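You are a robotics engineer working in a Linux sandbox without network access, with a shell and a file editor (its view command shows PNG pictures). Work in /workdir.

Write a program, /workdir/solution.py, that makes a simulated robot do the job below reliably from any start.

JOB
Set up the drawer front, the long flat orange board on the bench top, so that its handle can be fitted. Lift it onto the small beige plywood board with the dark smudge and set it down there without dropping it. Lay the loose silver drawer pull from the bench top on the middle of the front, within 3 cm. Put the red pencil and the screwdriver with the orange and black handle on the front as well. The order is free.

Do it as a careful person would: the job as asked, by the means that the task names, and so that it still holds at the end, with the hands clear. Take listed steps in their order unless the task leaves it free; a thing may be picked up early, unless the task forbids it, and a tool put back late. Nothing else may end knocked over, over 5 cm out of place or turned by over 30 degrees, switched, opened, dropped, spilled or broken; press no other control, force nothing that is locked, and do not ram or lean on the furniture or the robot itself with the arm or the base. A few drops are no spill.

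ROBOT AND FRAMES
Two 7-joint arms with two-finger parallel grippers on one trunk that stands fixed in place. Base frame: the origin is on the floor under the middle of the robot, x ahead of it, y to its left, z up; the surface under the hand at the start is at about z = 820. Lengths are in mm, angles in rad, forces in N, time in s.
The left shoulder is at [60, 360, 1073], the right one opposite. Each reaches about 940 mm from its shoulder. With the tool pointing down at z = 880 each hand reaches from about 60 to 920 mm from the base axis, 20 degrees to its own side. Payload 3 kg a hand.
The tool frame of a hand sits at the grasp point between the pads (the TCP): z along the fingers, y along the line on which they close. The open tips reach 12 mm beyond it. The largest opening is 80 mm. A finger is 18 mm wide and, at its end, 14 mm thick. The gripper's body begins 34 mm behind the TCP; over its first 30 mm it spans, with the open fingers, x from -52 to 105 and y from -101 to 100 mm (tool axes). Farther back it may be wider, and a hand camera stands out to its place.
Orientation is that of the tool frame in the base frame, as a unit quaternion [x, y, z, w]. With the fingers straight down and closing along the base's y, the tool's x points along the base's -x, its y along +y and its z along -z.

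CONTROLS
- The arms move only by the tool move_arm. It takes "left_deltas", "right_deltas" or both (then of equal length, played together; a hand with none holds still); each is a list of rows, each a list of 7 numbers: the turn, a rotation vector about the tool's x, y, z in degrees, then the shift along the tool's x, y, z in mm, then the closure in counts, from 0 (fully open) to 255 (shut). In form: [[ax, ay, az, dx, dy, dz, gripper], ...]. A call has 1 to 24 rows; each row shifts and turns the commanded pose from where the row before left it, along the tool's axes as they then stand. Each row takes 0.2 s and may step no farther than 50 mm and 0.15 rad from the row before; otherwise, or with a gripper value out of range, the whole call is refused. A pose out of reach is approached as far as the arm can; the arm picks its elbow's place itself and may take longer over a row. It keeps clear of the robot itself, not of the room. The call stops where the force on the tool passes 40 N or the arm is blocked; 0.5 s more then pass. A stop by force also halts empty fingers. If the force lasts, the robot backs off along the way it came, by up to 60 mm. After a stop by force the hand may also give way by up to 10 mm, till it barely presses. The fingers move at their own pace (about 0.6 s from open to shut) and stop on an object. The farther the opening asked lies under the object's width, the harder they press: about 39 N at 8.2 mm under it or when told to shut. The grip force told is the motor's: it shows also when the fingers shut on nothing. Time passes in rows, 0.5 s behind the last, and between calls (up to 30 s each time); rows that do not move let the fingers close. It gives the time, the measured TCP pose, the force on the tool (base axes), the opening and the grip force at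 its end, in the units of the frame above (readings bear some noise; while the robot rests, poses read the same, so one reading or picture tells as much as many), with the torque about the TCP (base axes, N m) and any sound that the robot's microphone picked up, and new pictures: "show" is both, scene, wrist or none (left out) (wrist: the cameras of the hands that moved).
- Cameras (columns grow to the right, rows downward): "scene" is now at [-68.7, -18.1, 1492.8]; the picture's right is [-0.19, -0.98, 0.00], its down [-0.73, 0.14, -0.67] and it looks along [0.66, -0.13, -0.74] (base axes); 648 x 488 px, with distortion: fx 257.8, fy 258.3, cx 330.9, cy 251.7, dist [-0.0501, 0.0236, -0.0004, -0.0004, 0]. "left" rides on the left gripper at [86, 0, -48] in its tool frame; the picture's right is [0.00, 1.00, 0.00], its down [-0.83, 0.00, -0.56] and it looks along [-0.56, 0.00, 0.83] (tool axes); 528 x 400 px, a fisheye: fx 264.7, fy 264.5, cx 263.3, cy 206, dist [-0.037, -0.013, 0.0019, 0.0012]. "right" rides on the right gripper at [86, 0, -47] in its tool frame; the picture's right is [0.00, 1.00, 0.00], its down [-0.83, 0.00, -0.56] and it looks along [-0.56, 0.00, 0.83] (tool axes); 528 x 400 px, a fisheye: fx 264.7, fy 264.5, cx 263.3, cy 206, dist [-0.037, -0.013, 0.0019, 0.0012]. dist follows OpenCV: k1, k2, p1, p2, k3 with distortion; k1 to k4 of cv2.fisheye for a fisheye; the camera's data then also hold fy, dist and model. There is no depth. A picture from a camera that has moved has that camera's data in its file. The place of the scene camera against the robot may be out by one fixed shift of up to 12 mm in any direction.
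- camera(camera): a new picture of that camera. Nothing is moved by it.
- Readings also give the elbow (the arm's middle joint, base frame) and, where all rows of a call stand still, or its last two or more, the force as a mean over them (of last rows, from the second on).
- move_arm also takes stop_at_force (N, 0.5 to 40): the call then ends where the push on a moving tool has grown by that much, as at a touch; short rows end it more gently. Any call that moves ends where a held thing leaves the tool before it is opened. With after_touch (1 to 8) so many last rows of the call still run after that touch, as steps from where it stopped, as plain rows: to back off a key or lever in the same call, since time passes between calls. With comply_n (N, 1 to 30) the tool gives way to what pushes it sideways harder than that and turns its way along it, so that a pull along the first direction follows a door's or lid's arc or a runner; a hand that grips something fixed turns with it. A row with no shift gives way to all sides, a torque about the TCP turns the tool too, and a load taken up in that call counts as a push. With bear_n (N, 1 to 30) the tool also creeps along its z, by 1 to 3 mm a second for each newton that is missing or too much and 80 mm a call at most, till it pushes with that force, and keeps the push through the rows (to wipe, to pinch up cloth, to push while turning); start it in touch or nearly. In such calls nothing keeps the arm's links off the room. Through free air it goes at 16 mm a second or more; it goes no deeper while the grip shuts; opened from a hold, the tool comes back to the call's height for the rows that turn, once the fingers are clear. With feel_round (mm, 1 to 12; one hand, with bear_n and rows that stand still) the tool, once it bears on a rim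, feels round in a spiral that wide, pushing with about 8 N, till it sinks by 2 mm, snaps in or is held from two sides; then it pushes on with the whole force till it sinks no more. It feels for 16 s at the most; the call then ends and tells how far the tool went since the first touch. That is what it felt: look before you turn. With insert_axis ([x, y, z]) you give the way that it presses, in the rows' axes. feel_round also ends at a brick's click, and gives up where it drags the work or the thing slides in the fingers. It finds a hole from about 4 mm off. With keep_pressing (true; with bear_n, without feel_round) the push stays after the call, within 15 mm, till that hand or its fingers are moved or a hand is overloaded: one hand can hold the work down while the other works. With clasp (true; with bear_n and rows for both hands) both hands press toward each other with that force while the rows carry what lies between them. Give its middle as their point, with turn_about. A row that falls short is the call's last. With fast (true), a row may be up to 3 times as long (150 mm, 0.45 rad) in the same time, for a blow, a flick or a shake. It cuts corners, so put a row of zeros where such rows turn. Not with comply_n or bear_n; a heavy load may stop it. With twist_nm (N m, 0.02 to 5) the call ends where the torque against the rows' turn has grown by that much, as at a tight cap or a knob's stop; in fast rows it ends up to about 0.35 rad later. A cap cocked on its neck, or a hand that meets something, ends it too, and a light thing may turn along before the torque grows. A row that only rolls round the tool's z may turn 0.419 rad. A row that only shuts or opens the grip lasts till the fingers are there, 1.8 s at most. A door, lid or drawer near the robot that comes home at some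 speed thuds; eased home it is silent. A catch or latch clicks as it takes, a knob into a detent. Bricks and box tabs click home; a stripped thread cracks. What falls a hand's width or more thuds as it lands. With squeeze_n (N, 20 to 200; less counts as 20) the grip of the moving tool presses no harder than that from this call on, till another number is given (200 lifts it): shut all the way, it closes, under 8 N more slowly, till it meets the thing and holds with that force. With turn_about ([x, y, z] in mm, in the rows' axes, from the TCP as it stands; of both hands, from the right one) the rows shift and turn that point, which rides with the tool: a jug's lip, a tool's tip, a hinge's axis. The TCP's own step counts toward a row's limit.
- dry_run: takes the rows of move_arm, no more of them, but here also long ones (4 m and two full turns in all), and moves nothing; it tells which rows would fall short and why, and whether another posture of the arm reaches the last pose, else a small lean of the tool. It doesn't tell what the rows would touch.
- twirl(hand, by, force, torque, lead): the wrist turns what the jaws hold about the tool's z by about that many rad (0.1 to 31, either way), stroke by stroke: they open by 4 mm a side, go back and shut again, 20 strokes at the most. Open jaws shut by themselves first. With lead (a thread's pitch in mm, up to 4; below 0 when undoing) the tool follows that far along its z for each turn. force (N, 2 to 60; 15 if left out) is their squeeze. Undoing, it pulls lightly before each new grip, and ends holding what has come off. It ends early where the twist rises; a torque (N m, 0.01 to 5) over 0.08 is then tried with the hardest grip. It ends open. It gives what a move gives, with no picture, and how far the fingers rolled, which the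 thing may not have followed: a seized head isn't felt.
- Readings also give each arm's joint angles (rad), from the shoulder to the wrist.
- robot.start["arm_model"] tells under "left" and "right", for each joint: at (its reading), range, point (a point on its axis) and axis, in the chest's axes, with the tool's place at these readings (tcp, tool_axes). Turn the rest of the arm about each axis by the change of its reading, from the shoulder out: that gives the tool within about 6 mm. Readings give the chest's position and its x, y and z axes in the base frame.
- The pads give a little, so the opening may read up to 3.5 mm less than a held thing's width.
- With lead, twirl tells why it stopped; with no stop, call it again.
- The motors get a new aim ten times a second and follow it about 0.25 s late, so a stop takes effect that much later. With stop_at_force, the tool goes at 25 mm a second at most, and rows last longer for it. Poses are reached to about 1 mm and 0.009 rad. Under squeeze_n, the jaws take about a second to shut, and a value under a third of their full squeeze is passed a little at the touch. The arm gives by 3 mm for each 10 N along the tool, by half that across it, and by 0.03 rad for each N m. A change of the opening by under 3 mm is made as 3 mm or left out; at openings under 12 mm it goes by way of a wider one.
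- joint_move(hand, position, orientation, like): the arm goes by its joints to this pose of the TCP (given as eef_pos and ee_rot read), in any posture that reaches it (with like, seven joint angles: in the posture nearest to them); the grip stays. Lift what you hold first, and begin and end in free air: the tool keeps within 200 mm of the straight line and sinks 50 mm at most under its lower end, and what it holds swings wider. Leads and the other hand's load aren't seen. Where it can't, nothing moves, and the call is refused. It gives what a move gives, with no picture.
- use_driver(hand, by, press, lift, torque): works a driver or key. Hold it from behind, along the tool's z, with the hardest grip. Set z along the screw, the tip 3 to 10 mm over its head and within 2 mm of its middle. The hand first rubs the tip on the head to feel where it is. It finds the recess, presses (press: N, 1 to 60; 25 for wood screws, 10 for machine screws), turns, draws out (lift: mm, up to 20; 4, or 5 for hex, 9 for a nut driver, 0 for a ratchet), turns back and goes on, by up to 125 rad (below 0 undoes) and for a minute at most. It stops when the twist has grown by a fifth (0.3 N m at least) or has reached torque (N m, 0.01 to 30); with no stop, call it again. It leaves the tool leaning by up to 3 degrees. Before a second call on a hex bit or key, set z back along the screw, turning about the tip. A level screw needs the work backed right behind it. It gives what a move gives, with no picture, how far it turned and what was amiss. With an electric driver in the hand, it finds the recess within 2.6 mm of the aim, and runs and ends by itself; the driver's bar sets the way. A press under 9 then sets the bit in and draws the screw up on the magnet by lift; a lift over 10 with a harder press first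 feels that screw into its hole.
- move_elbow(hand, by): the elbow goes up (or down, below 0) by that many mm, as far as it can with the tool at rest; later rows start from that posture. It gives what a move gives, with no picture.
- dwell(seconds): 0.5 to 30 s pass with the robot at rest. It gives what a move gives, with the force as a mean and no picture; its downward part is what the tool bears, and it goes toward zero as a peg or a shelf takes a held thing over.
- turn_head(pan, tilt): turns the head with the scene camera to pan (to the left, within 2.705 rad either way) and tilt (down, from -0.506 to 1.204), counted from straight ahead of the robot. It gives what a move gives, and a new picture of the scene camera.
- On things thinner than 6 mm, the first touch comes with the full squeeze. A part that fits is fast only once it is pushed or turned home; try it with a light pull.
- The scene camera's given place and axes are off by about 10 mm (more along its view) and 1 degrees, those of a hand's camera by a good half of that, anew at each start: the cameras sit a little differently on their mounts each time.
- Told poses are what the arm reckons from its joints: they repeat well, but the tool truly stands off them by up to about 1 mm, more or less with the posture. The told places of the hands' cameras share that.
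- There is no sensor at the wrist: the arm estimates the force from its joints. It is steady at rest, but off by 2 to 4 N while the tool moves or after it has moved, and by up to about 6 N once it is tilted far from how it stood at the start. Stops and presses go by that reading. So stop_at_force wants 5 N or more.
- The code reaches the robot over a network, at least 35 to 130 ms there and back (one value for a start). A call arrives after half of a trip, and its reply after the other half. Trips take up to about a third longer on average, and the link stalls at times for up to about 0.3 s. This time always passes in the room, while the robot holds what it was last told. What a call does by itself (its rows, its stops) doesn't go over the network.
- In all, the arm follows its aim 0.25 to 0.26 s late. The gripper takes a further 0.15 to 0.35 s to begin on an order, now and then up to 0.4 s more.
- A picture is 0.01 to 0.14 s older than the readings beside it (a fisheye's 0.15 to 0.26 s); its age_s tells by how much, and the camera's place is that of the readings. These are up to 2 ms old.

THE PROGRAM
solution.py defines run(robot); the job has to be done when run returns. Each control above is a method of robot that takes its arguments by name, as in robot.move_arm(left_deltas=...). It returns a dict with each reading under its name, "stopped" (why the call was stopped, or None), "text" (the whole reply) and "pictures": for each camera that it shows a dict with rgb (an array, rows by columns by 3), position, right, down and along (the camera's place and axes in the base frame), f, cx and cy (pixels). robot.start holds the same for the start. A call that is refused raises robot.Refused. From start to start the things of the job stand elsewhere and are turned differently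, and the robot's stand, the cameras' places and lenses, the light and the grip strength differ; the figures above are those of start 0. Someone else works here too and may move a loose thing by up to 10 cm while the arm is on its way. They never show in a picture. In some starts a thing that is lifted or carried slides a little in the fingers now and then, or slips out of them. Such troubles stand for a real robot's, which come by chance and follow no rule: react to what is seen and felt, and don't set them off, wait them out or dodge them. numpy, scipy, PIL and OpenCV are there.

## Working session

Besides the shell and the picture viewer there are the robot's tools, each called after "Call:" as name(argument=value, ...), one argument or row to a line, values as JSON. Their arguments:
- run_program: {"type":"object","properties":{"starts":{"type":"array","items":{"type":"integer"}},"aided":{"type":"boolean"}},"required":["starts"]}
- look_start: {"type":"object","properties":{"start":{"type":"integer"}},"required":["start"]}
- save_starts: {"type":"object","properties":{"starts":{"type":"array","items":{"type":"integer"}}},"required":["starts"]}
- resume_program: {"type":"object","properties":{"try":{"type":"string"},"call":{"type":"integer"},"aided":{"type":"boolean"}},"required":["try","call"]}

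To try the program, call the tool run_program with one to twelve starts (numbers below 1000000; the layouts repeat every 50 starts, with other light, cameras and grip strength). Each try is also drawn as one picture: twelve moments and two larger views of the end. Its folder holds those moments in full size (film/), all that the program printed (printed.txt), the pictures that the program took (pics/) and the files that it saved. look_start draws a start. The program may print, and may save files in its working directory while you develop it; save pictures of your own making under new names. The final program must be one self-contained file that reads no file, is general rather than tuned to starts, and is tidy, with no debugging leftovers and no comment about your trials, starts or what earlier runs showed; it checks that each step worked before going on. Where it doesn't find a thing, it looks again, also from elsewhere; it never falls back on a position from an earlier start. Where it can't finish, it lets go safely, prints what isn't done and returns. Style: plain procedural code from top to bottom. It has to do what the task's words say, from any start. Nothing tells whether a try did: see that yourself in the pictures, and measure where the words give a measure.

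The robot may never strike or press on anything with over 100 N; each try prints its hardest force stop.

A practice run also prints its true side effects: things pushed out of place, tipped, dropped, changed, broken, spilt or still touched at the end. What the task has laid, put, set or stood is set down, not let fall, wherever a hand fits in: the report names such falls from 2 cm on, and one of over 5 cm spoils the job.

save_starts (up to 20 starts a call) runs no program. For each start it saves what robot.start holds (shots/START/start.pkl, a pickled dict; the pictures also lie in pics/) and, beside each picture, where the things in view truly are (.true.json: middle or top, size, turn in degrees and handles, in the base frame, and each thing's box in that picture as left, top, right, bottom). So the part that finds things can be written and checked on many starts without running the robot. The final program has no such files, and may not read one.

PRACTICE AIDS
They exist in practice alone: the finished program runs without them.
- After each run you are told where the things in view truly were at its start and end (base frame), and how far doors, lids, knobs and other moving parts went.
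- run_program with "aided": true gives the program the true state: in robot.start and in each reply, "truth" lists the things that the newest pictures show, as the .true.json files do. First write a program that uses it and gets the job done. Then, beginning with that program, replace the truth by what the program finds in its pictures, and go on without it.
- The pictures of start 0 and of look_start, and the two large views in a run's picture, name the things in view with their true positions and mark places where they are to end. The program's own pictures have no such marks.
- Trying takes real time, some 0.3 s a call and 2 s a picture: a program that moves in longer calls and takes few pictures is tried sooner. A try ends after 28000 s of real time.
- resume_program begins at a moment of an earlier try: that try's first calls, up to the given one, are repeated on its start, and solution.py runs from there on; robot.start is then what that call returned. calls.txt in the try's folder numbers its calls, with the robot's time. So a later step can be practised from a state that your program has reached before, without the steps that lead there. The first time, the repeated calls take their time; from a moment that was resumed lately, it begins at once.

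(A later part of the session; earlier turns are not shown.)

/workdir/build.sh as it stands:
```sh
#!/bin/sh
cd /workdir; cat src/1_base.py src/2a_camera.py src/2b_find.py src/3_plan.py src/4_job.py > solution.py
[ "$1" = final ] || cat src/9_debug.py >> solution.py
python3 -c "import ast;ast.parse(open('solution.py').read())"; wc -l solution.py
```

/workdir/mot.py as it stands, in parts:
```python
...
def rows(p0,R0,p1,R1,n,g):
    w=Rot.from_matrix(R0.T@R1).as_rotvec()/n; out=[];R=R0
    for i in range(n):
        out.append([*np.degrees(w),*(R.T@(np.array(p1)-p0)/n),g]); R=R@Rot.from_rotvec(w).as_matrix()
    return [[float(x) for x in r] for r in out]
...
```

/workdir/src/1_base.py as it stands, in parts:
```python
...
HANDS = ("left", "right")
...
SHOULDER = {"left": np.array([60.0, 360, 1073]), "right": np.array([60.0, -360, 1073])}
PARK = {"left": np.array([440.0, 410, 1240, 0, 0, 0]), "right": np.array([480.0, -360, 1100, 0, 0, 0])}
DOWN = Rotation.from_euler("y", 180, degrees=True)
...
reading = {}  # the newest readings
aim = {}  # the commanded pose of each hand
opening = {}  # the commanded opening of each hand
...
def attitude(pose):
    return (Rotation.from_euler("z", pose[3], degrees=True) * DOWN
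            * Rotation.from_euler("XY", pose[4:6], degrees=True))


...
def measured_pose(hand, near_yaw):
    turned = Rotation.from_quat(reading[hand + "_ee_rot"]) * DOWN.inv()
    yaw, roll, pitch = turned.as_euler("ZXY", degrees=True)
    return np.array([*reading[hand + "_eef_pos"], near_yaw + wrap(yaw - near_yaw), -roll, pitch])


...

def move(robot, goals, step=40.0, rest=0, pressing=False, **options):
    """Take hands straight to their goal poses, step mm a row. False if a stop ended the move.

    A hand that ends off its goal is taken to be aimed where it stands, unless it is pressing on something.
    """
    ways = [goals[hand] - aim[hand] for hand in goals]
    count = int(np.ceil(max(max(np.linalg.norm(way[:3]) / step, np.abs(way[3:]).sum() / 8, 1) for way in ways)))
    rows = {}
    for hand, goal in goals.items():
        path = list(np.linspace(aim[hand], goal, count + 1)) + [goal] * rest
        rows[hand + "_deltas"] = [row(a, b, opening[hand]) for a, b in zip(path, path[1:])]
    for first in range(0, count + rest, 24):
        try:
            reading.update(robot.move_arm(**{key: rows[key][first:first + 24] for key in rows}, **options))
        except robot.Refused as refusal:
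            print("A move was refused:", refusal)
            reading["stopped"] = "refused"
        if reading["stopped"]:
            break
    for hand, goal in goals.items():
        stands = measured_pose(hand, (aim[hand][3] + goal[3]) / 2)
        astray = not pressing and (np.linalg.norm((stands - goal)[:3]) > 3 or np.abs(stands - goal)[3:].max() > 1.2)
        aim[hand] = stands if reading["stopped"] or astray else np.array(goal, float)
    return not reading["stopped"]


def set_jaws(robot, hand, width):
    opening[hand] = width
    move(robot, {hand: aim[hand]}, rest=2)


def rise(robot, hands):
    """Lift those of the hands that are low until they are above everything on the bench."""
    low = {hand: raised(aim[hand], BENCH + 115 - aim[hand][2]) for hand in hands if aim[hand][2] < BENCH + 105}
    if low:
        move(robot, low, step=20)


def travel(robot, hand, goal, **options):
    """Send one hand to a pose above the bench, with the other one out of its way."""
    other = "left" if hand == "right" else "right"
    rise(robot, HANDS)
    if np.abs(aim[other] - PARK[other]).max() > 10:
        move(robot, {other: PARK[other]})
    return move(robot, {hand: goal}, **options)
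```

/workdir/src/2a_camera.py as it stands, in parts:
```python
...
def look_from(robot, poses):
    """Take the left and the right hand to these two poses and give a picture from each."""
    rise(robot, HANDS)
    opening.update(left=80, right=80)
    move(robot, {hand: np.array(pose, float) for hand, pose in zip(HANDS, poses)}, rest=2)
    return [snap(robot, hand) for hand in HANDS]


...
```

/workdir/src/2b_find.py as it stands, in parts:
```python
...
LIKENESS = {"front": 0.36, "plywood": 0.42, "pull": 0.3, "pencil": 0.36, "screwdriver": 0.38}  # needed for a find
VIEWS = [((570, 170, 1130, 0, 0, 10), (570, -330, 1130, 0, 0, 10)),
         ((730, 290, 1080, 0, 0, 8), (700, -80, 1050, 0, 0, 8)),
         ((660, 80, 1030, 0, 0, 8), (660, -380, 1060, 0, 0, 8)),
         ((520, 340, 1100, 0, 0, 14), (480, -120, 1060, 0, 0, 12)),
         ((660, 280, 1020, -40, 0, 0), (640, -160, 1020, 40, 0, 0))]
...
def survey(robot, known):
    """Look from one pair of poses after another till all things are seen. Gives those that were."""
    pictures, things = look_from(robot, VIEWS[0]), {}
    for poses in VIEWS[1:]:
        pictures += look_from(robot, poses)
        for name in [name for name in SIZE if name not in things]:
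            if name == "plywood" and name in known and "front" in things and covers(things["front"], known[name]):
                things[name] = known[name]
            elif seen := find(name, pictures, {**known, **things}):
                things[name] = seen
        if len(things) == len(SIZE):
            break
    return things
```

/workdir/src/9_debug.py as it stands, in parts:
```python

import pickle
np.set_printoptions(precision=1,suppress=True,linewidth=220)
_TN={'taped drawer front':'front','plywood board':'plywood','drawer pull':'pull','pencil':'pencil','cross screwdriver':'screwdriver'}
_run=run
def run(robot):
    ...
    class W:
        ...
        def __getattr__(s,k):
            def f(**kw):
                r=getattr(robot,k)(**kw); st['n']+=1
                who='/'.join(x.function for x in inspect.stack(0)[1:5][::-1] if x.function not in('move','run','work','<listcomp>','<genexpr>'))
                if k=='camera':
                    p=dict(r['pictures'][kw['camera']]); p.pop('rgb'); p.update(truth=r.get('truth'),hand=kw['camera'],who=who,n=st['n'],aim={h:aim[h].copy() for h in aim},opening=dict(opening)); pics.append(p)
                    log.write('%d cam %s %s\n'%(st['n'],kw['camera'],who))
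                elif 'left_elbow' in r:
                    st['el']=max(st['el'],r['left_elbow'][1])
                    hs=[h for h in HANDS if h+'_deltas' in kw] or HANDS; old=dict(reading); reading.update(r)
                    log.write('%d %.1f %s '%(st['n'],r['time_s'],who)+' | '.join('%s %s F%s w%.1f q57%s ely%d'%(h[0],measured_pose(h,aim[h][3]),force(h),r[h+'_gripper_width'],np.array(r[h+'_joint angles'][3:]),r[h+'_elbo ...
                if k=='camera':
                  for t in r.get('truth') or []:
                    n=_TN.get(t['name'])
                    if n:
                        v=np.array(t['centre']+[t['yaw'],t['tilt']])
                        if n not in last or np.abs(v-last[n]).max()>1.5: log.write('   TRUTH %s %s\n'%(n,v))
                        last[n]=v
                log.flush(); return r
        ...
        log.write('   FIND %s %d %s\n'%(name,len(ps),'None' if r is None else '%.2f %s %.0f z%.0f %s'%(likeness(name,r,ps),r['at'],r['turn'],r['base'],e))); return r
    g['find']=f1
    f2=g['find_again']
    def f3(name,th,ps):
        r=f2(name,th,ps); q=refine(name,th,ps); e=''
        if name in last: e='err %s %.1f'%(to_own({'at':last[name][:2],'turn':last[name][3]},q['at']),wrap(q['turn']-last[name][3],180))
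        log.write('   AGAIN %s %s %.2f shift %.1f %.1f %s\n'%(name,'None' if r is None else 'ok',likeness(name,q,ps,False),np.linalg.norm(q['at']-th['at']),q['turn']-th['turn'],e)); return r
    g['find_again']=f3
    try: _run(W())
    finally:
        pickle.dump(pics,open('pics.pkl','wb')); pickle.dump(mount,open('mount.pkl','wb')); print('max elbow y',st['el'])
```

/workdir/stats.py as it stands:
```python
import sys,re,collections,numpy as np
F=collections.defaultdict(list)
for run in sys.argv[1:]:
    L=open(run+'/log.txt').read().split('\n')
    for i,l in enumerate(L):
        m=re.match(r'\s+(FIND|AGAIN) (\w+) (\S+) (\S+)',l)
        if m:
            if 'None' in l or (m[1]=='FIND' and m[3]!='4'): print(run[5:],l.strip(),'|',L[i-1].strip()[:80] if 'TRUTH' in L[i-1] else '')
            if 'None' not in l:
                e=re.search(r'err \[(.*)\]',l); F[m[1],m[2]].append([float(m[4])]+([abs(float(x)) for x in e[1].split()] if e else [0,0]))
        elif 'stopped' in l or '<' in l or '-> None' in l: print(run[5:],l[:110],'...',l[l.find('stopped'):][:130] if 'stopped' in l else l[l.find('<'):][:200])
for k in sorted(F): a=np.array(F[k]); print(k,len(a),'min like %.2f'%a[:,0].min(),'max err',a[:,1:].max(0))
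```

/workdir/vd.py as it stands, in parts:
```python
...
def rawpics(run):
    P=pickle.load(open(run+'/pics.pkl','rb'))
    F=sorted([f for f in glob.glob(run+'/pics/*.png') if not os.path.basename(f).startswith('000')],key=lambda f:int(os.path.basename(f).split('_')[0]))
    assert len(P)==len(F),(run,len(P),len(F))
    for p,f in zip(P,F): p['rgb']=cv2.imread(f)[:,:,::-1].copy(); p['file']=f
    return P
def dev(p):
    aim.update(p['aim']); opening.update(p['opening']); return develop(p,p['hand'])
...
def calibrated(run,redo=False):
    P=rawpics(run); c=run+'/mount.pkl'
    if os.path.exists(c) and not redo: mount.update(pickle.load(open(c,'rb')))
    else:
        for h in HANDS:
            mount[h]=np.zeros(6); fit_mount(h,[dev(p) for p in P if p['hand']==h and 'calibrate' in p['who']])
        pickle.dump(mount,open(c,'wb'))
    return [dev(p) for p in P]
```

```bash
cd /workdir && cp solution.py v/sol_017.py && cat src/1_base.py > solution.py && cat >> solution.py <<'E'
np.set_printoptions(precision=2,suppress=True,linewidth=220)
def show(tag,h='left'):
    print(tag,reading['time_s'],measured_pose(h,aim[h][3]),np.array(reading[h+'_joint angles']),reading[h+'_elbow'],reading['stopped'],[l for l in reading['text'].split('\n') if not l.startswith(('left','right','chest','head','time','stop'))])
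def run(robot):
    reading.update(robot.start)
    for hand in HANDS: aim[hand], opening[hand] = measured_pose(hand, 0), 80
    show('start'); show('start','right')
    reading.update(robot.move_elbow(hand='left',by=60)); show('elbow')
    reading.update(robot.move_elbow(hand='left',by=60)); show('elbow')
    move(robot,{'left':np.array([730,290,1080,0,0,8.])}); show('view1')
    reading.update(robot.move_elbow(hand='left',by=60)); show('elbow')
    reading.update(robot.move_elbow(hand='left',by=60)); show('elbow')
    move(robot,{'left':np.array([844,264,930,-65,0,-8.])}); show('take')
    reading.update(robot.move_elbow(hand='left',by=60)); show('elbow')
    move(robot,{'left':np.array([770,290,930,-65,0,-8.])}); show('carry')
    move(robot,{'left':np.array([533,222,930,-102,0,-16.])}); show('put')
    move(robot,{'left':np.array([570,170,1130,0,0,10.])}); show('view0')
    p=aim['left']
    reading.update(robot.joint_move(hand='left',position=list(p[:3]),orientation=list(attitude(p).as_quat()),like=[0.35,0,0,1.8,0,1.4,0.35])); show('joint')
    move(robot,{'left':np.array([730,290,1080,0,0,8.])}); show('view1')
E
```

```text
(no output)
```

Call:
resume_program(
  try="017_start28",
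  call=107,
  aided=true,
)

```text
start 28: the program ran to its end; ended at 219 s after 12 calls; force stops 0; side effects: none; picture: runs/018_start28/film.png
truly, at the start (base frame, mm): taped drawer front middle [509.0, -319.0, 831.0], turned 86.0 degrees; plywood board middle [525.0, 220.0, 829.0], turned 93.0 degrees; drawer pull middle [702.0, -126.0, 825.0], turned -90.0 degrees; pencil middle [718.0, 88.0, 824.0], turned 0.0 degrees; cross screwdriver middle [826.0, 306.0, 835.0], turned 115.0 degrees
truly, at the end (base frame, mm): taped drawer front middle [526.0, 219.0, 849.0], turned 78.0 degrees; plywood board middle [526.0, 220.0, 829.0], turned 92.0 degrees; drawer pull middle [526.0, 222.0, 866.0], turned -101.0 degrees; pencil middle [489.0, 50.0, 865.0], turned -102.0 degrees; cross screwdriver middle [826.0, 306.0, 835.0], turned 115.0 degrees; side panel middle [745.0, -600.0, 835.0], turned -90.0 degrees; screw tub middle [1110.0, 330.0, 865.0], turned -90.0 degrees
truly, parts that move: drill chuck turns from 0 (shut) to 360 (open) degrees: 0 at the start, 0 to 0 on the way, 0 at the end; drill battery release button turns from 0 (shut) to 12 (open) degrees: -0 at the start, -0 to -0 on the way, -0 at the end; drill trigger slides from 0 (shut) to 8 (open) mm: -0 at the start, -0 to -0 on the way, -0 at the end; spare battery release button turns from 0 (shut) to 12 (open) degrees: -0 at the start, -0 to -0 on the way, -0 at the end
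start 196.4 [ 570.3   171.4  1130.4     0.     -0.     10.44] [-0.91  0.22  1.34  1.81 -0.13  1.45  0.47] [177.0, 379.1, 1377.1] None []
start 196.4 [ 569.4  -329.3  1128.9    -0.01   -0.11    9.98] [ 0.28 -0.04 -0.23  1.94  0.    1.42  0.06] [129.0, -359.0, 1392.0] None []
elbow 197.6 [ 570.3   171.2  1130.5     0.     -0.     10.44] [-0.7   0.12  1.08  1.81 -0.04  1.44  0.4 ] [165.9, 354.1, 1381.9] None []
elbow 198.5 [ 570.3   171.3  1130.3     0.     -0.     10.44] [-0.7   0.12  1.08  1.81 -0.04  1.44  0.4 ] [165.9, 354.1, 1381.9] None []
view1 200.2 [ 730.2   289.3  1081.2    -0.24   -0.21    8.02] [-0.46  0.64  0.82  1.3  -0.41  1.52  0.33] [295.0, 411.0, 1294.2] None []
elbow 201.6 [ 730.3   289.8  1081.      0.01    0.11    7.91] [-0.2   0.53  0.41  1.32 -0.18  1.47  0.2 ] [286.2, 372.0, 1308.1] None []
elbow 202.5 [ 730.3   290.   1080.6     0.     -0.      7.91] [-0.2   0.53  0.41  1.32 -0.18  1.47  0.2 ] [286.2, 372.0, 1308.1] None []
take 206.1 [845.2  263.9  931.9  -65.01  -0.19  -7.77] [-0.2   0.99  0.53  1.03 -0.36  1.14 -0.9 ] [365.1, 380.0, 1187.1] None []
elbow 207.1 [845.5  263.2  932.   -65.01  -0.19  -7.77] [-0.12  0.96  0.38  1.03 -0.21  1.12 -0.95] [363.9, 364.9, 1193.0] None []
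carry 208.8 [772.   289.4  931.5  -65.01  -0.19  -7.77] [-0.24  0.66  0.39  1.55 -0.15  0.9  -0.98] [314.0, 389.0, 1276.0] None []
put 211.6 [ 534.1   222.8   930.1  -102.06    0.12  -15.87] [-0.56  0.09  0.78  2.4   0.34  0.7  -1.82] [163.9, 356.9, 1383.1] None []
view0 215.3 [ 570.4   170.4  1130.6     0.08   -0.35    9.87] [-0.49  0.09  0.86  1.81 -0.01  1.44  0.37] [160.9, 342.9, 1383.0] None []
joint 217.6 [ 570.4   169.9  1129.6    -0.13   -0.22    9.87] [0.26 0.06 0.08 1.82 0.05 1.43 0.33] [154.9, 328.2, 1384.1] None []
view1 219.3 [ 729.9   289.9  1080.     -0.11    0.01    8.02] [ 0.17  0.5  -0.09  1.32  0.06  1.46  0.07] [281.2, 330.0, 1310.9] None []
```

```bash
cd /workdir && python3 - <<'E'
import re
p='src/1_base.py'; s=open(p).read()
s=s.replace('''PARK = {''','''HOME = {"left": np.array([570.0, 170, 1130, 0, 0, 10]), "right": np.array([570.0, -330, 1130, 0, 0, 10])}
PARK = {''')
s=s.replace('''def move(robot, goals,''','''def order(robot, control, **arguments):
    """Use one of the robot's controls and keep its readings. False if it was stopped or refused."""
    try:
        reading.update(getattr(robot, control)(**arguments))
    except robot.Refused as refusal:
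        print("A move was refused:", refusal)
        return False
    return not reading["stopped"]


def move(robot, goals,''')
old=s[s.index('    for first in range(0, count + rest, 24):'):s.index('def set_jaws')]
new='''    arrived = all(order(robot, "move_arm", **{key: rows[key][first:first + 24] for key in rows}, **options)
                  for first in range(0, count + rest, 24))
    if not pressing and reading["left_elbow"][1] > SHOULDER["left"][1] + ELBOW_OUT:
        order(robot, "move_elbow", hand="left", by=60)
    for hand, goal in goals.items():
        stands = measured_pose(hand, (aim[hand][3] + goal[3]) / 2)
        astray = not pressing and (np.linalg.norm((stands - goal)[:3]) > 3 or np.abs(stands - goal)[3:].max() > 1.2)
        aim[hand] = stands if astray or not arrived else np.array(goal, float)
    return arrived


'''
s=s.replace(old,new)
s=s.replace('''GIVE = ''','''ELBOW_OUT = 75.0  # an elbow this far toward the wall from its shoulder is raised, which brings it back
GIVE = ''')
s=s.replace('''def travel(''','''def straighten(robot):
    """Elbows drift sideways from move to move. Put those that have done so upright again, in free air."""
    drifted = [hand for hand in HANDS if abs(reading[hand + "_joint angles"][2]) > 0.3]
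    if drifted:
        rise(robot, HANDS)
        if move(robot, HOME):
            for hand in drifted:
                swing, lean, twist, bend, _, *wrist = reading[hand + "_joint angles"]
                order(robot, "joint_move", hand=hand, position=reading[hand + "_eef_pos"],
                      orientation=reading[hand + "_ee_rot"], like=[swing + twist, lean, 0, bend, 0, *wrist])
                aim[hand] = measured_pose(hand, 0)


def travel(''')
open(p,'w').write(s)
p='src/2b_find.py'; s=open(p).read()
s=s.replace('''VIEWS = [((570, 170, 1130, 0, 0, 10), (570, -330, 1130, 0, 0, 10)),''','''VIEWS = [(HOME["left"], HOME["right"]),''')
s=s.replace('''    pictures, things = look_from(robot, VIEWS[0]), {}''','''    straighten(robot)
    pictures, things = look_from(robot, VIEWS[0]), {}''')
s=s.replace('''            break
    return things''','''            break
    straighten(robot)
    return things''')
open(p,'w').write(s)
p='src/9_debug.py'; s=open(p).read()
s=s.replace("q57%s ely","q%s ely").replace("r[h+'_joint angles'][3:]","r[h+'_joint angles']")
s=s.replace("('move','run','work',","('move','order','run','work',").replace("inspect.stack(0)[1:5]","inspect.stack(0)[1:7]")
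s=s.replace("    try: _run(W())","""    f4=g['holding_front']
    def f5(turn):
        r=f4(turn)
        if CARRYPICS: W().camera(camera='left'); W().camera(camera='scene')
        return r
    g['holding_front']=f5
    try: _run(W())""").replace("import pickle\n","import pickle\nCARRYPICS=True\n",1)
open(p,'w').write(s)
E
./build.sh
```

```text
1016 solution.py
```

Call:
run_program(
  starts=[25,28,27,24,13,6],
  aided=true,
)

```text
start 25: the program ran to its end; ended at 326 s after 189 calls; force stops 0; side effects: none; picture: runs/019_start25/film.png
truly, at the start (base frame, mm): taped drawer front middle [420.0, -280.0, 831.0], turned -90.0 degrees; plywood board middle [459.0, 186.0, 829.0], turned 126.0 degrees; drawer pull middle [671.0, -102.0, 825.0], turned -90.0 degrees; pencil middle [650.0, 250.0, 824.0], turned -90.0 degrees; cross screwdriver middle [735.0, 381.0, 835.0], turned -73.0 degrees; drill chuck middle [1008.0, -172.0, 1021.0], turned to 0.0 degrees (shut 0.0, open 360.0); first runner screw middle [695.0, -440.0, 847.0], slid to 0.0 (shut 0.0, open 12.0)
truly, at the end (base frame, mm): taped drawer front middle [461.0, 184.0, 849.0], turned -94.0 degrees; plywood board middle [459.0, 186.0, 829.0], turned 126.0 degrees; drawer pull middle [463.0, 186.0, 866.0], turned -93.0 degrees; pencil middle [450.0, 12.0, 865.0], turned -94.0 degrees; cross screwdriver middle [474.0, 370.0, 876.0], turned -94.0 degrees; side panel middle [695.0, -550.0, 835.0], turned -90.0 degrees
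truly, parts that move: drill chuck turns from 0 (shut) to 360 (open) degrees: 0 at the start, 0 to 0 on the way, 0 at the end; first runner screw slides from 0 (shut) to 12 (open) mm: 0 at the start, 0 to 0 on the way, 0 at the end; second runner screw slides from 0 (shut) to 12 (open) mm: 0 at the start, 0 to 0 on the way, 0 at the end; drill battery release button turns from 0 (shut) to 12 (open) degrees: -0 at the start, -0 to -0 on the way, -0 at the end; drill trigger slides from 0 (shut) to 8 (open) mm: -0 at the start, -0 to -0 on the way, -0 at the end; first nail slides from 0 (shut) to 14 (open) mm: 0 at the start, 0 to 0 on the way, 0 at the end; direction switch slides from 0 (shut) to 8 (open) mm: 0 at the start, 0 to 0 on the way, 0 at the end; third runner screw slides from 0 (shut) to 12 (open) mm: 0 at the start, 0 to 0 on the way, 0 at the end
The pencil is not where it was seen; looking again.
The front is on the plywood with all three things on it.
max elbow y 412.0

start 28: the program ran to its end; ended at 252 s after 160 calls; force stops 0; side effects: none; picture: runs/019_start28/film.png
truly, at the start (base frame, mm): taped drawer front middle [509.0, -319.0, 831.0], turned 86.0 degrees; plywood board middle [525.0, 220.0, 829.0], turned 93.0 degrees; drawer pull middle [702.0, -126.0, 825.0], turned -90.0 degrees; pencil middle [718.0, 88.0, 824.0], turned 0.0 degrees; cross screwdriver middle [826.0, 306.0, 835.0], turned 115.0 degrees
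truly, at the end (base frame, mm): taped drawer front middle [526.0, 219.0, 849.0], turned 78.0 degrees; plywood board middle [525.0, 220.0, 829.0], turned 93.0 degrees; drawer pull middle [527.0, 221.0, 866.0], turned -102.0 degrees; pencil middle [496.0, 97.0, 865.0], turned 32.0 degrees; cross screwdriver middle [564.0, 392.0, 876.0], turned 109.0 degrees; drill chuck middle [1058.0, -222.0, 1021.0], turned to 0.0 degrees (shut 0.0, open 360.0); screw tub middle [1110.0, 330.0, 865.0], turned -90.0 degrees
truly, parts that move: drill chuck turns from 0 (shut) to 360 (open) degrees: 0 at the start, 0 to 0 on the way, 0 at the end; first runner screw slides from 0 (shut) to 12 (open) mm: 0 at the start, 0 to 0 on the way, 0 at the end; second runner screw slides from 0 (shut) to 12 (open) mm: 0 at the start, 0 to 0 on the way, 0 at the end; third runner screw slides from 0 (shut) to 12 (open) mm: 0 at the start, 0 to 0 on the way, 0 at the end; drill battery release button turns from 0 (shut) to 12 (open) degrees: -0 at the start, -0 to -0 on the way, -0 at the end; drill trigger slides from 0 (shut) to 8 (open) mm: -0 at the start, -0 to -0 on the way, -0 at the end; spare battery release button turns from 0 (shut) to 12 (open) degrees: -0 at the start, -0 to -0 on the way, -0 at the end
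The front is on the plywood with all three things on it.
max elbow y 394.0

start 27: the program ran to its end; ended at 256 s after 166 calls; force stops 0; side effects: none; picture: runs/019_start27/film.png
truly, at the start (base frame, mm): taped drawer front middle [470.0, -330.0, 831.0], turned -90.0 degrees; plywood board middle [495.0, 227.0, 829.0], turned -44.0 degrees; drawer pull middle [707.0, 3.0, 825.0], turned -90.0 degrees; pencil middle [703.0, 162.0, 824.0], turned -111.0 degrees; cross screwdriver middle [766.0, 404.0, 835.0], turned 6.0 degrees; drill chuck middle [1058.0, -222.0, 1021.0], turned to 0.0 degrees (shut 0.0, open 360.0)
truly, at the end (base frame, mm): taped drawer front middle [495.0, 225.0, 849.0], turned -103.0 degrees; plywood board middle [495.0, 227.0, 829.0], turned -44.0 degrees; drawer pull middle [498.0, 227.0, 866.0], turned -102.0 degrees; pencil middle [458.0, 56.0, 865.0], turned -102.0 degrees; cross screwdriver middle [533.0, 397.0, 876.0], turned 47.0 degrees; drill chuck middle [1058.0, -222.0, 1021.0], turned to 0.0 degrees (shut 0.0, open 360.0); screw tub middle [1110.0, 330.0, 865.0], turned -90.0 degrees
truly, parts that move: drill chuck turns from 0 (shut) to 360 (open) degrees: 0 at the start, 0 to 0 on the way, 0 at the end; first runner screw slides from 0 (shut) to 12 (open) mm: 0 at the start, 0 to 0 on the way, 0 at the end; second runner screw slides from 0 (shut) to 12 (open) mm: 0 at the start, 0 to 0 on the way, 0 at the end; drill battery release button turns from 0 (shut) to 12 (open) degrees: -0 at the start, -0 to -0 on the way, -0 at the end
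The front is on the plywood with all three things on it.
max elbow y 398.8

start 24: the program ran to its end; ended at 272 s after 168 calls; force stops 0; side effects: none; picture: runs/019_start24/film.png
truly, at the start (base frame, mm): taped drawer front middle [470.0, -330.0, 831.0], turned -90.0 degrees; plywood board middle [524.0, 222.0, 829.0], turned -24.0 degrees; drawer pull middle [653.0, -46.0, 825.0], turned -90.0 degrees; pencil middle [700.0, 200.0, 824.0], turned -90.0 degrees; cross screwdriver middle [774.0, 255.0, 835.0], turned 110.0 degrees
truly, at the end (base frame, mm): taped drawer front middle [520.0, 223.0, 849.0], turned -103.0 degrees; plywood board middle [524.0, 222.0, 829.0], turned -25.0 degrees; drawer pull middle [522.0, 224.0, 866.0], turned -102.0 degrees; pencil middle [481.0, 54.0, 865.0], turned -103.0 degrees; cross screwdriver middle [561.0, 396.0, 876.0], turned 107.0 degrees; drill chuck middle [1058.0, -222.0, 1021.0], turned to 0.0 degrees (shut 0.0, open 360.0); screw tub middle [1110.0, 330.0, 865.0], turned -90.0 degrees
truly, parts that move: drill chuck turns from 0 (shut) to 360 (open) degrees: 0 at the start, 0 to 0 on the way, 0 at the end; first runner screw slides from 0 (shut) to 12 (open) mm: 0 at the start, 0 to 0 on the way, 0 at the end; second runner screw slides from 0 (shut) to 12 (open) mm: 0 at the start, 0 to 0 on the way, 0 at the end; third runner screw slides from 0 (shut) to 12 (open) mm: 0 at the start, 0 to 0 on the way, 0 at the end
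The front is on the plywood with all three things on it.
max elbow y 402.2

start 13: the program ran to its end; ended at 340 s after 200 calls; force stops 0; side effects: none; picture: runs/019_start13/film.png
truly, at the start (base frame, mm): taped drawer front middle [520.0, -330.0, 831.0], turned -90.0 degrees; plywood board middle [561.0, 255.0, 829.0], turned -146.0 degrees; drawer pull middle [714.0, -84.0, 825.0], turned -90.0 degrees; pencil middle [750.0, 200.0, 824.0], turned -90.0 degrees; cross screwdriver middle [850.0, 272.0, 835.0], turned 73.0 degrees; first runner screw middle [795.0, -490.0, 847.0], slid to 0.0 (shut 0.0, open 12.0)
truly, at the end (base frame, mm): taped drawer front middle [560.0, 254.0, 849.0], turned -113.0 degrees; plywood board middle [561.0, 254.0, 829.0], turned -147.0 degrees; drawer pull middle [562.0, 254.0, 866.0], turned -112.0 degrees; pencil middle [492.0, 96.0, 865.0], turned -113.0 degrees; cross screwdriver middle [629.0, 415.0, 876.0], turned 66.0 degrees
truly, parts that move: first runner screw slides from 0 (shut) to 12 (open) mm: 0 at the start, 0 to 0 on the way, 0 at the end; drill chuck turns from 0 (shut) to 360 (open) degrees: 0 at the start, 0 to 0 on the way, 0 at the end; second runner screw slides from 0 (shut) to 12 (open) mm: 0 at the start, 0 to 0 on the way, 0 at the end; third runner screw slides from 0 (shut) to 12 (open) mm: 0 at the start, 0 to 0 on the way, 0 at the end; drill battery release button turns from 0 (shut) to 12 (open) degrees: -0 at the start, -0 to -0 on the way, -0 at the end
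The hold on the front failed; looking again.
The screwdriver is not where it was seen; looking again.
The front is on the plywood with all three things on it.
max elbow y 407.0

start 6: the program ran to its end; ended at 299 s after 177 calls; force stops 0; side effects: none; picture: runs/019_start6/film.png
truly, at the start (base frame, mm): taped drawer front middle [554.0, -352.0, 831.0], turned -96.0 degrees; plywood board middle [530.0, 150.0, 829.0], turned -90.0 degrees; drawer pull middle [751.0, -92.0, 825.0], turned -90.0 degrees; pencil middle [751.0, 283.0, 824.0], turned -29.0 degrees; cross screwdriver middle [765.0, 408.0, 835.0], turned 157.0 degrees
truly, at the end (base frame, mm): taped drawer front middle [531.0, 148.0, 849.0], turned -90.0 degrees; drawer pull middle [530.0, 147.0, 866.0], turned -89.0 degrees; pencil middle [531.0, -26.0, 865.0], turned -90.0 degrees; cross screwdriver middle [532.0, 326.0, 868.0], turned 91.0 degrees
truly, parts that move: drill chuck turns from 0 (shut) to 360 (open) degrees: 0 at the start, 0 to 0 on the way, 0 at the end; first runner screw slides from 0 (shut) to 12 (open) mm: 0 at the start, 0 to 0 on the way, 0 at the end; second runner screw slides from 0 (shut) to 12 (open) mm: 0 at the start, 0 to 0 on the way, 0 at the end; third runner screw slides from 0 (shut) to 12 (open) mm: 0 at the start, 0 to 0 on the way, 0 at the end; drill battery release button turns from 0 (shut) to 12 (open) degrees: -0 at the start, -0 to -0 on the way, -0 at the end
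The screwdriver is not where it was seen; looking again.
The front is on the plywood with all three things on it.
max elbow y 388.9
```

```bash
cd /workdir && python3 stats.py runs/019_* | cut -c1-260; grep -v " cam " runs/019_start13/log.txt | awk '/plan_front/{f++} f==1' | sed -E 's/ w[0-9.]+ q\[[^]]*\] ely-?[0-9]+//g; s/do_next.set_front.//' | cut -c1-220 | head -70
```

```text
019_start13 23 45.9 do_next/set_front/carry_front l [614.4 -60.2 855.   19.7  -0.2   0.2] F[ 1.7 -0.5 -0.8] w79.9 q[ 0.6   ... stopped in row 8 (right hand): the force on the tool changed by as much as was asked; the commanded pose now l
019_start13 AGAIN screwdriver None 0.21 shift 0.4 -0.2 err [ 3.2 -1.4] -0.1 | 
019_start25 FIND front 4 None | 
019_start25 FIND front 6 None | 
019_start25 FIND front 8 0.68 [ 420.8 -277. ] 90 z820 err [-3.   0.8] 0.4 | 
019_start25 AGAIN pencil None 0.01 shift 2.7 1.3 err [-39.1  29.3] 2.3 | TRUTH pencil [619. 205. 824. -91.   0.]
019_start6 AGAIN screwdriver None -0.00 shift 8.6 3.2 err [  3.9 -73.8] 1.5 | TRUTH screwdriver [735. 346. 828. 158. 173.]
('AGAIN', 'front') 7 min like 0.58 max err [2.3 4.3]
('AGAIN', 'pencil') 13 min like 0.83 max err [8.4 2.2]
('AGAIN', 'plywood') 7 min like 0.49 max err [2.1 1.2]
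('AGAIN', 'pull') 12 min like 0.47 max err [1.7 2.6]
('AGAIN', 'screwdriver') 14 min like 0.50 max err [6.2 1.4]
('FIND', 'front') 34 min like 0.46 max err [9.3 2.4]
('FIND', 'pencil') 34 min like 0.56 max err [6.1 2.1]
('FIND', 'plywood') 7 min like 0.67 max err [1.2 1. ]
('FIND', 'pull') 34 min like 0.45 max err [2.2 2.3]
('FIND', 'screwdriver') 34 min like 0.60 max err [2.1 3. ]
   plan_front  -> (-1, {'at': array([561.5, 254.7]), 'turn': np.float64(70.0), 'base': 838.0}, [])
19 41.5 look_from l [ 614.6  -60.4 1033.1   19.7   -0.     0.1] F[ 1.6  0.  -0.7] | r [ 430.2 -616.8 1011.6   19.8   -0.2   -0. ] F[ 0.9 -2.4 -0.1] 
   AGAIN front ok 0.58 shift 9.1 1.4 err [0.3 4.3] 1.2
   AGAIN plywood ok 0.49 shift 1.6 0.3 err [-1.9  0.5] 0.1
22 43.7 carry_front l [613.9 -59.9 879.2  19.7   0.1   0.1] F[ 1.2  0.1 -2.1] | r [ 429.8 -618.3  858.1   19.7   -0.2   -0. ] F[ 1.9 -1.  -0.5] 
23 45.9 carry_front l [614.4 -60.2 855.   19.7  -0.2   0.2] F[ 1.7 -0.5 -0.8] | r [ 430.3 -617.7  832.5   19.7   -0.1   -0. ] F[ 1.7 -2.   0. ] stopped in row 8 (right hand): the force on the tool changed by as much as w
24 47.7 set_front/carry_front/rise l [614.3 -60.6 935.4  19.6   0.1   0.1] F[ 0.  -0.6 -1.5] | r [ 430.  -617.4  935.1   19.7   -0.2   -0. ] F[ 0.4 -0.1 -1. ] 
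25 51.0 survey/straighten l [ 569.8  168.6 1129.5   -0.1   -0.1    9.6] F[ 1.5 -1.1 -1.8] | r [ 569.7 -331.3 1128.9    0.1    0.1   10. ] F[ 1.8 -0.8 -0.6] 
26 52.6 survey/straighten l [ 569.7  168.5 1129.6   -0.1    0.     9.6] F[ 1.5 -1.3 -1.8] | r [ 569.6 -331.  1129.     0.1    0.1   10. ] F[ 0.3 -1.  -2.1] 
27 54.5 survey/look_from l [ 569.3  169.9 1129.3   -0.1    0.     9.6] F[ 1.6 -1.6 -2.3] | r [ 569.7 -330.2 1129.8    0.1    0.1   10. ] F[ 0.1 -1.3 -2. ] 
30 57.1 survey/look_from l [ 729.7  290.4 1079.6   -0.2    0.     7.8] F[ 1.5 -0.5 -0.9] | r [ 699.6  -80.2 1049.3   -0.3    0.1    8.1] F[ 1.4 -2.1 -2. ] 
   FIND front 4 0.46 [ 522.2 -327.7] 90 z820 err [-2.3  2.2] -0.1
   FIND plywood 4 0.71 [562.3 255.2] 33 z820 err [-1.2  0.5] -0.6
   FIND pull 4 0.54 [713.7 -83.2] 270 z820 err [-0.8 -0.3] 0.2
   FIND pencil 4 0.75 [750.2 194.9] 90 z820 err [5.1 0.2] -0.4
   FIND screwdriver 4 0.63 [851.1 270.5] 72 z820 err [-1.1 -1.5] -0.9
```

```bash
cd /workdir && grep "screwdriver" runs/019_start6/log.txt | cut -c1-220; grep -c straighten runs/019_*/log.txt; grep straighten runs/019_start28/log.txt | sed -E 's/F\[[^]]*\] w[0-9.]+ //g'| cut -c1-260
```

```text
   TRUTH screwdriver [765. 408. 835. 157.   0.]
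   FIND screwdriver 4 0.71 [765.6 408.2] 156 z820 err [-0.5 -0.4] -0.9
   FIND screwdriver 4 0.71 [766.1 407.8] 156 z820 err [-1.1 -0.3] -1.1
   FIND screwdriver 4 0.72 [765.8 407.9] 156 z820 err [-0.8 -0.3] -1.1
   FIND screwdriver 4 0.71 [765.9 407.5] 156 z820 err [-1.   0.1] -1.1
   plan_transfer screwdriver -> {'hand': 'left', 'take': array([807. , 389.1, 836. , -24.1,   0. ,   0. ]), 'put': array([532. , 282.7, 877. , -89.9,   0. ,   0. ]), 'width': 50}
   AGAIN screwdriver ok 0.78 shift 2.3 0.3 err [ 1.  -0.8] -0.8
   TRUTH screwdriver [735. 346. 828. 158. 173.]
   AGAIN screwdriver None -0.00 shift 8.6 3.2 err [  3.9 -73.8] 1.5
   FIND screwdriver 4 0.73 [735.1 345.2] 158 z820 err [-0.4  0.7] -0.4
   plan_transfer screwdriver -> {'hand': 'left', 'take': array([776.8, 328.1, 836. , -22.4,   0. ,   0. ]), 'put': array([531.9, 282.2, 877. , -89.9,   0. ,   0. ]), 'width': 50}
   AGAIN screwdriver ok 0.76 shift 1.5 0.1 err [1.  0.1] -0.2
   AGAIN screwdriver ok 0.77 shift 1.0 0.0 err [2.  0.2] -0.2
   TRUTH screwdriver [532. 326. 868.  91. 173.]
   FIND screwdriver 4 0.68 [531.4 326.5] 91 z861 err [0.5 0.6] -0.5
runs/019_start13/log.txt:10
runs/019_start24/log.txt:8
runs/019_start25/log.txt:11
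runs/019_start27/log.txt:6
runs/019_start28/log.txt:2
runs/019_start6/log.txt:4
104 148.7 survey/straighten l [ 570.3  170.8 1129.2   -0.1    0.    10.2] q[-0.6  0.1  0.9  1.8 -0.   1.4  0.4] ely345 | r [ 569.  -328.8 1129.2   -0.1    0.1   10.1] q[ 0.2 -0.  -0.2  1.9  0.   1.4  0.1] ely-358 
105 151.1 survey/straighten l [ 570.2  170.6 1129.2   -0.1    0.1   10.3] q[0.3 0.1 0.1 1.8 0.1 1.4 0.3] ely328 | r [ 569.6 -329.2 1129.3   -0.1    0.1   10. ] q[ 0.2 -0.  -0.2  1.9  0.   1.4  0.1] ely-358 
```

```bash
cd /workdir && python3 - <<'E'
s=open('vd.py').read()
s=s.replace("return [dev(p) for p in P]","return [dev(p) for p in P if p['hand']!='scene']")
open('vd.py','w').write(s)
E
cat > t_carry.py <<'E'
from vd import *
rows=[]
for run in sys.argv[1:]:
    P=[p for p in rawpics(run) if 'carry_front' in p['who']]
    L=[p for p in P if p['hand']=='left']; S=[p for p in P if p['hand']=='scene']
    print(run,[tuple(p['aim']['left'][:2].round()) for p in L])
    rows.append(np.hstack([cv2.resize(p['rgb'],(330,250),interpolation=cv2.INTER_AREA) for p in L[1:7]]))
    rows.append(np.hstack([cv2.resize(p['rgb'][170:337,60:280],(330,250)) for p in S[1:7]]))
cv2.imwrite('v/a.png',np.vstack(rows)[:,:,::-1])
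E
python3 t_carry.py runs/019_start25 runs/019_start27 runs/019_start6 | sed 's/np.float64//g'; cp v/a.png v/b.png
python3 - <<'E'
from vd import *
ims=[]
for run in ('runs/019_start13','runs/015_start11','runs/019_start25'):
    P=calibrated(run); S=[p for p in P if 'survey' in p['who']]
    ims.append(np.hstack([p['rgb'][:,30:-30] for p in S[:4]]))
cv2.imwrite('v/a.png',np.vstack(ims)[:,:,::-1])
E
```

```text
runs/019_start25 [((339.0), (-15.0)), ((346.0), (36.0)), ((353.0), (88.0)), ((360.0), (141.0)), ((372.0), (194.0)), ((394.0), (246.0)), ((407.0), (298.0)), ((410.0), (350.0)), ((408.0), (402.0)), ((400.0), (454.0))]
runs/019_start27 [((551.0), (-69.0)), ((559.0), (-22.0)), ((566.0), (27.0)), ((592.0), (76.0)), ((611.0), (125.0)), ((621.0), (173.0)), ((623.0), (222.0)), ((618.0), (270.0)), ((610.0), (318.0)), ((617.0), (366.0)), ((625.0), (415.0)), ((632.0), (463.0))]
runs/019_start6 [((499.0), (-83.0)), ((494.0), (-35.0)), ((489.0), (14.0)), ((484.0), (64.0)), ((479.0), (113.0)), ((474.0), (162.0)), ((468.0), (212.0)), ((463.0), (261.0)), ((458.0), (311.0)), ((453.0), (360.0)), ((448.0), (410.0))]
```

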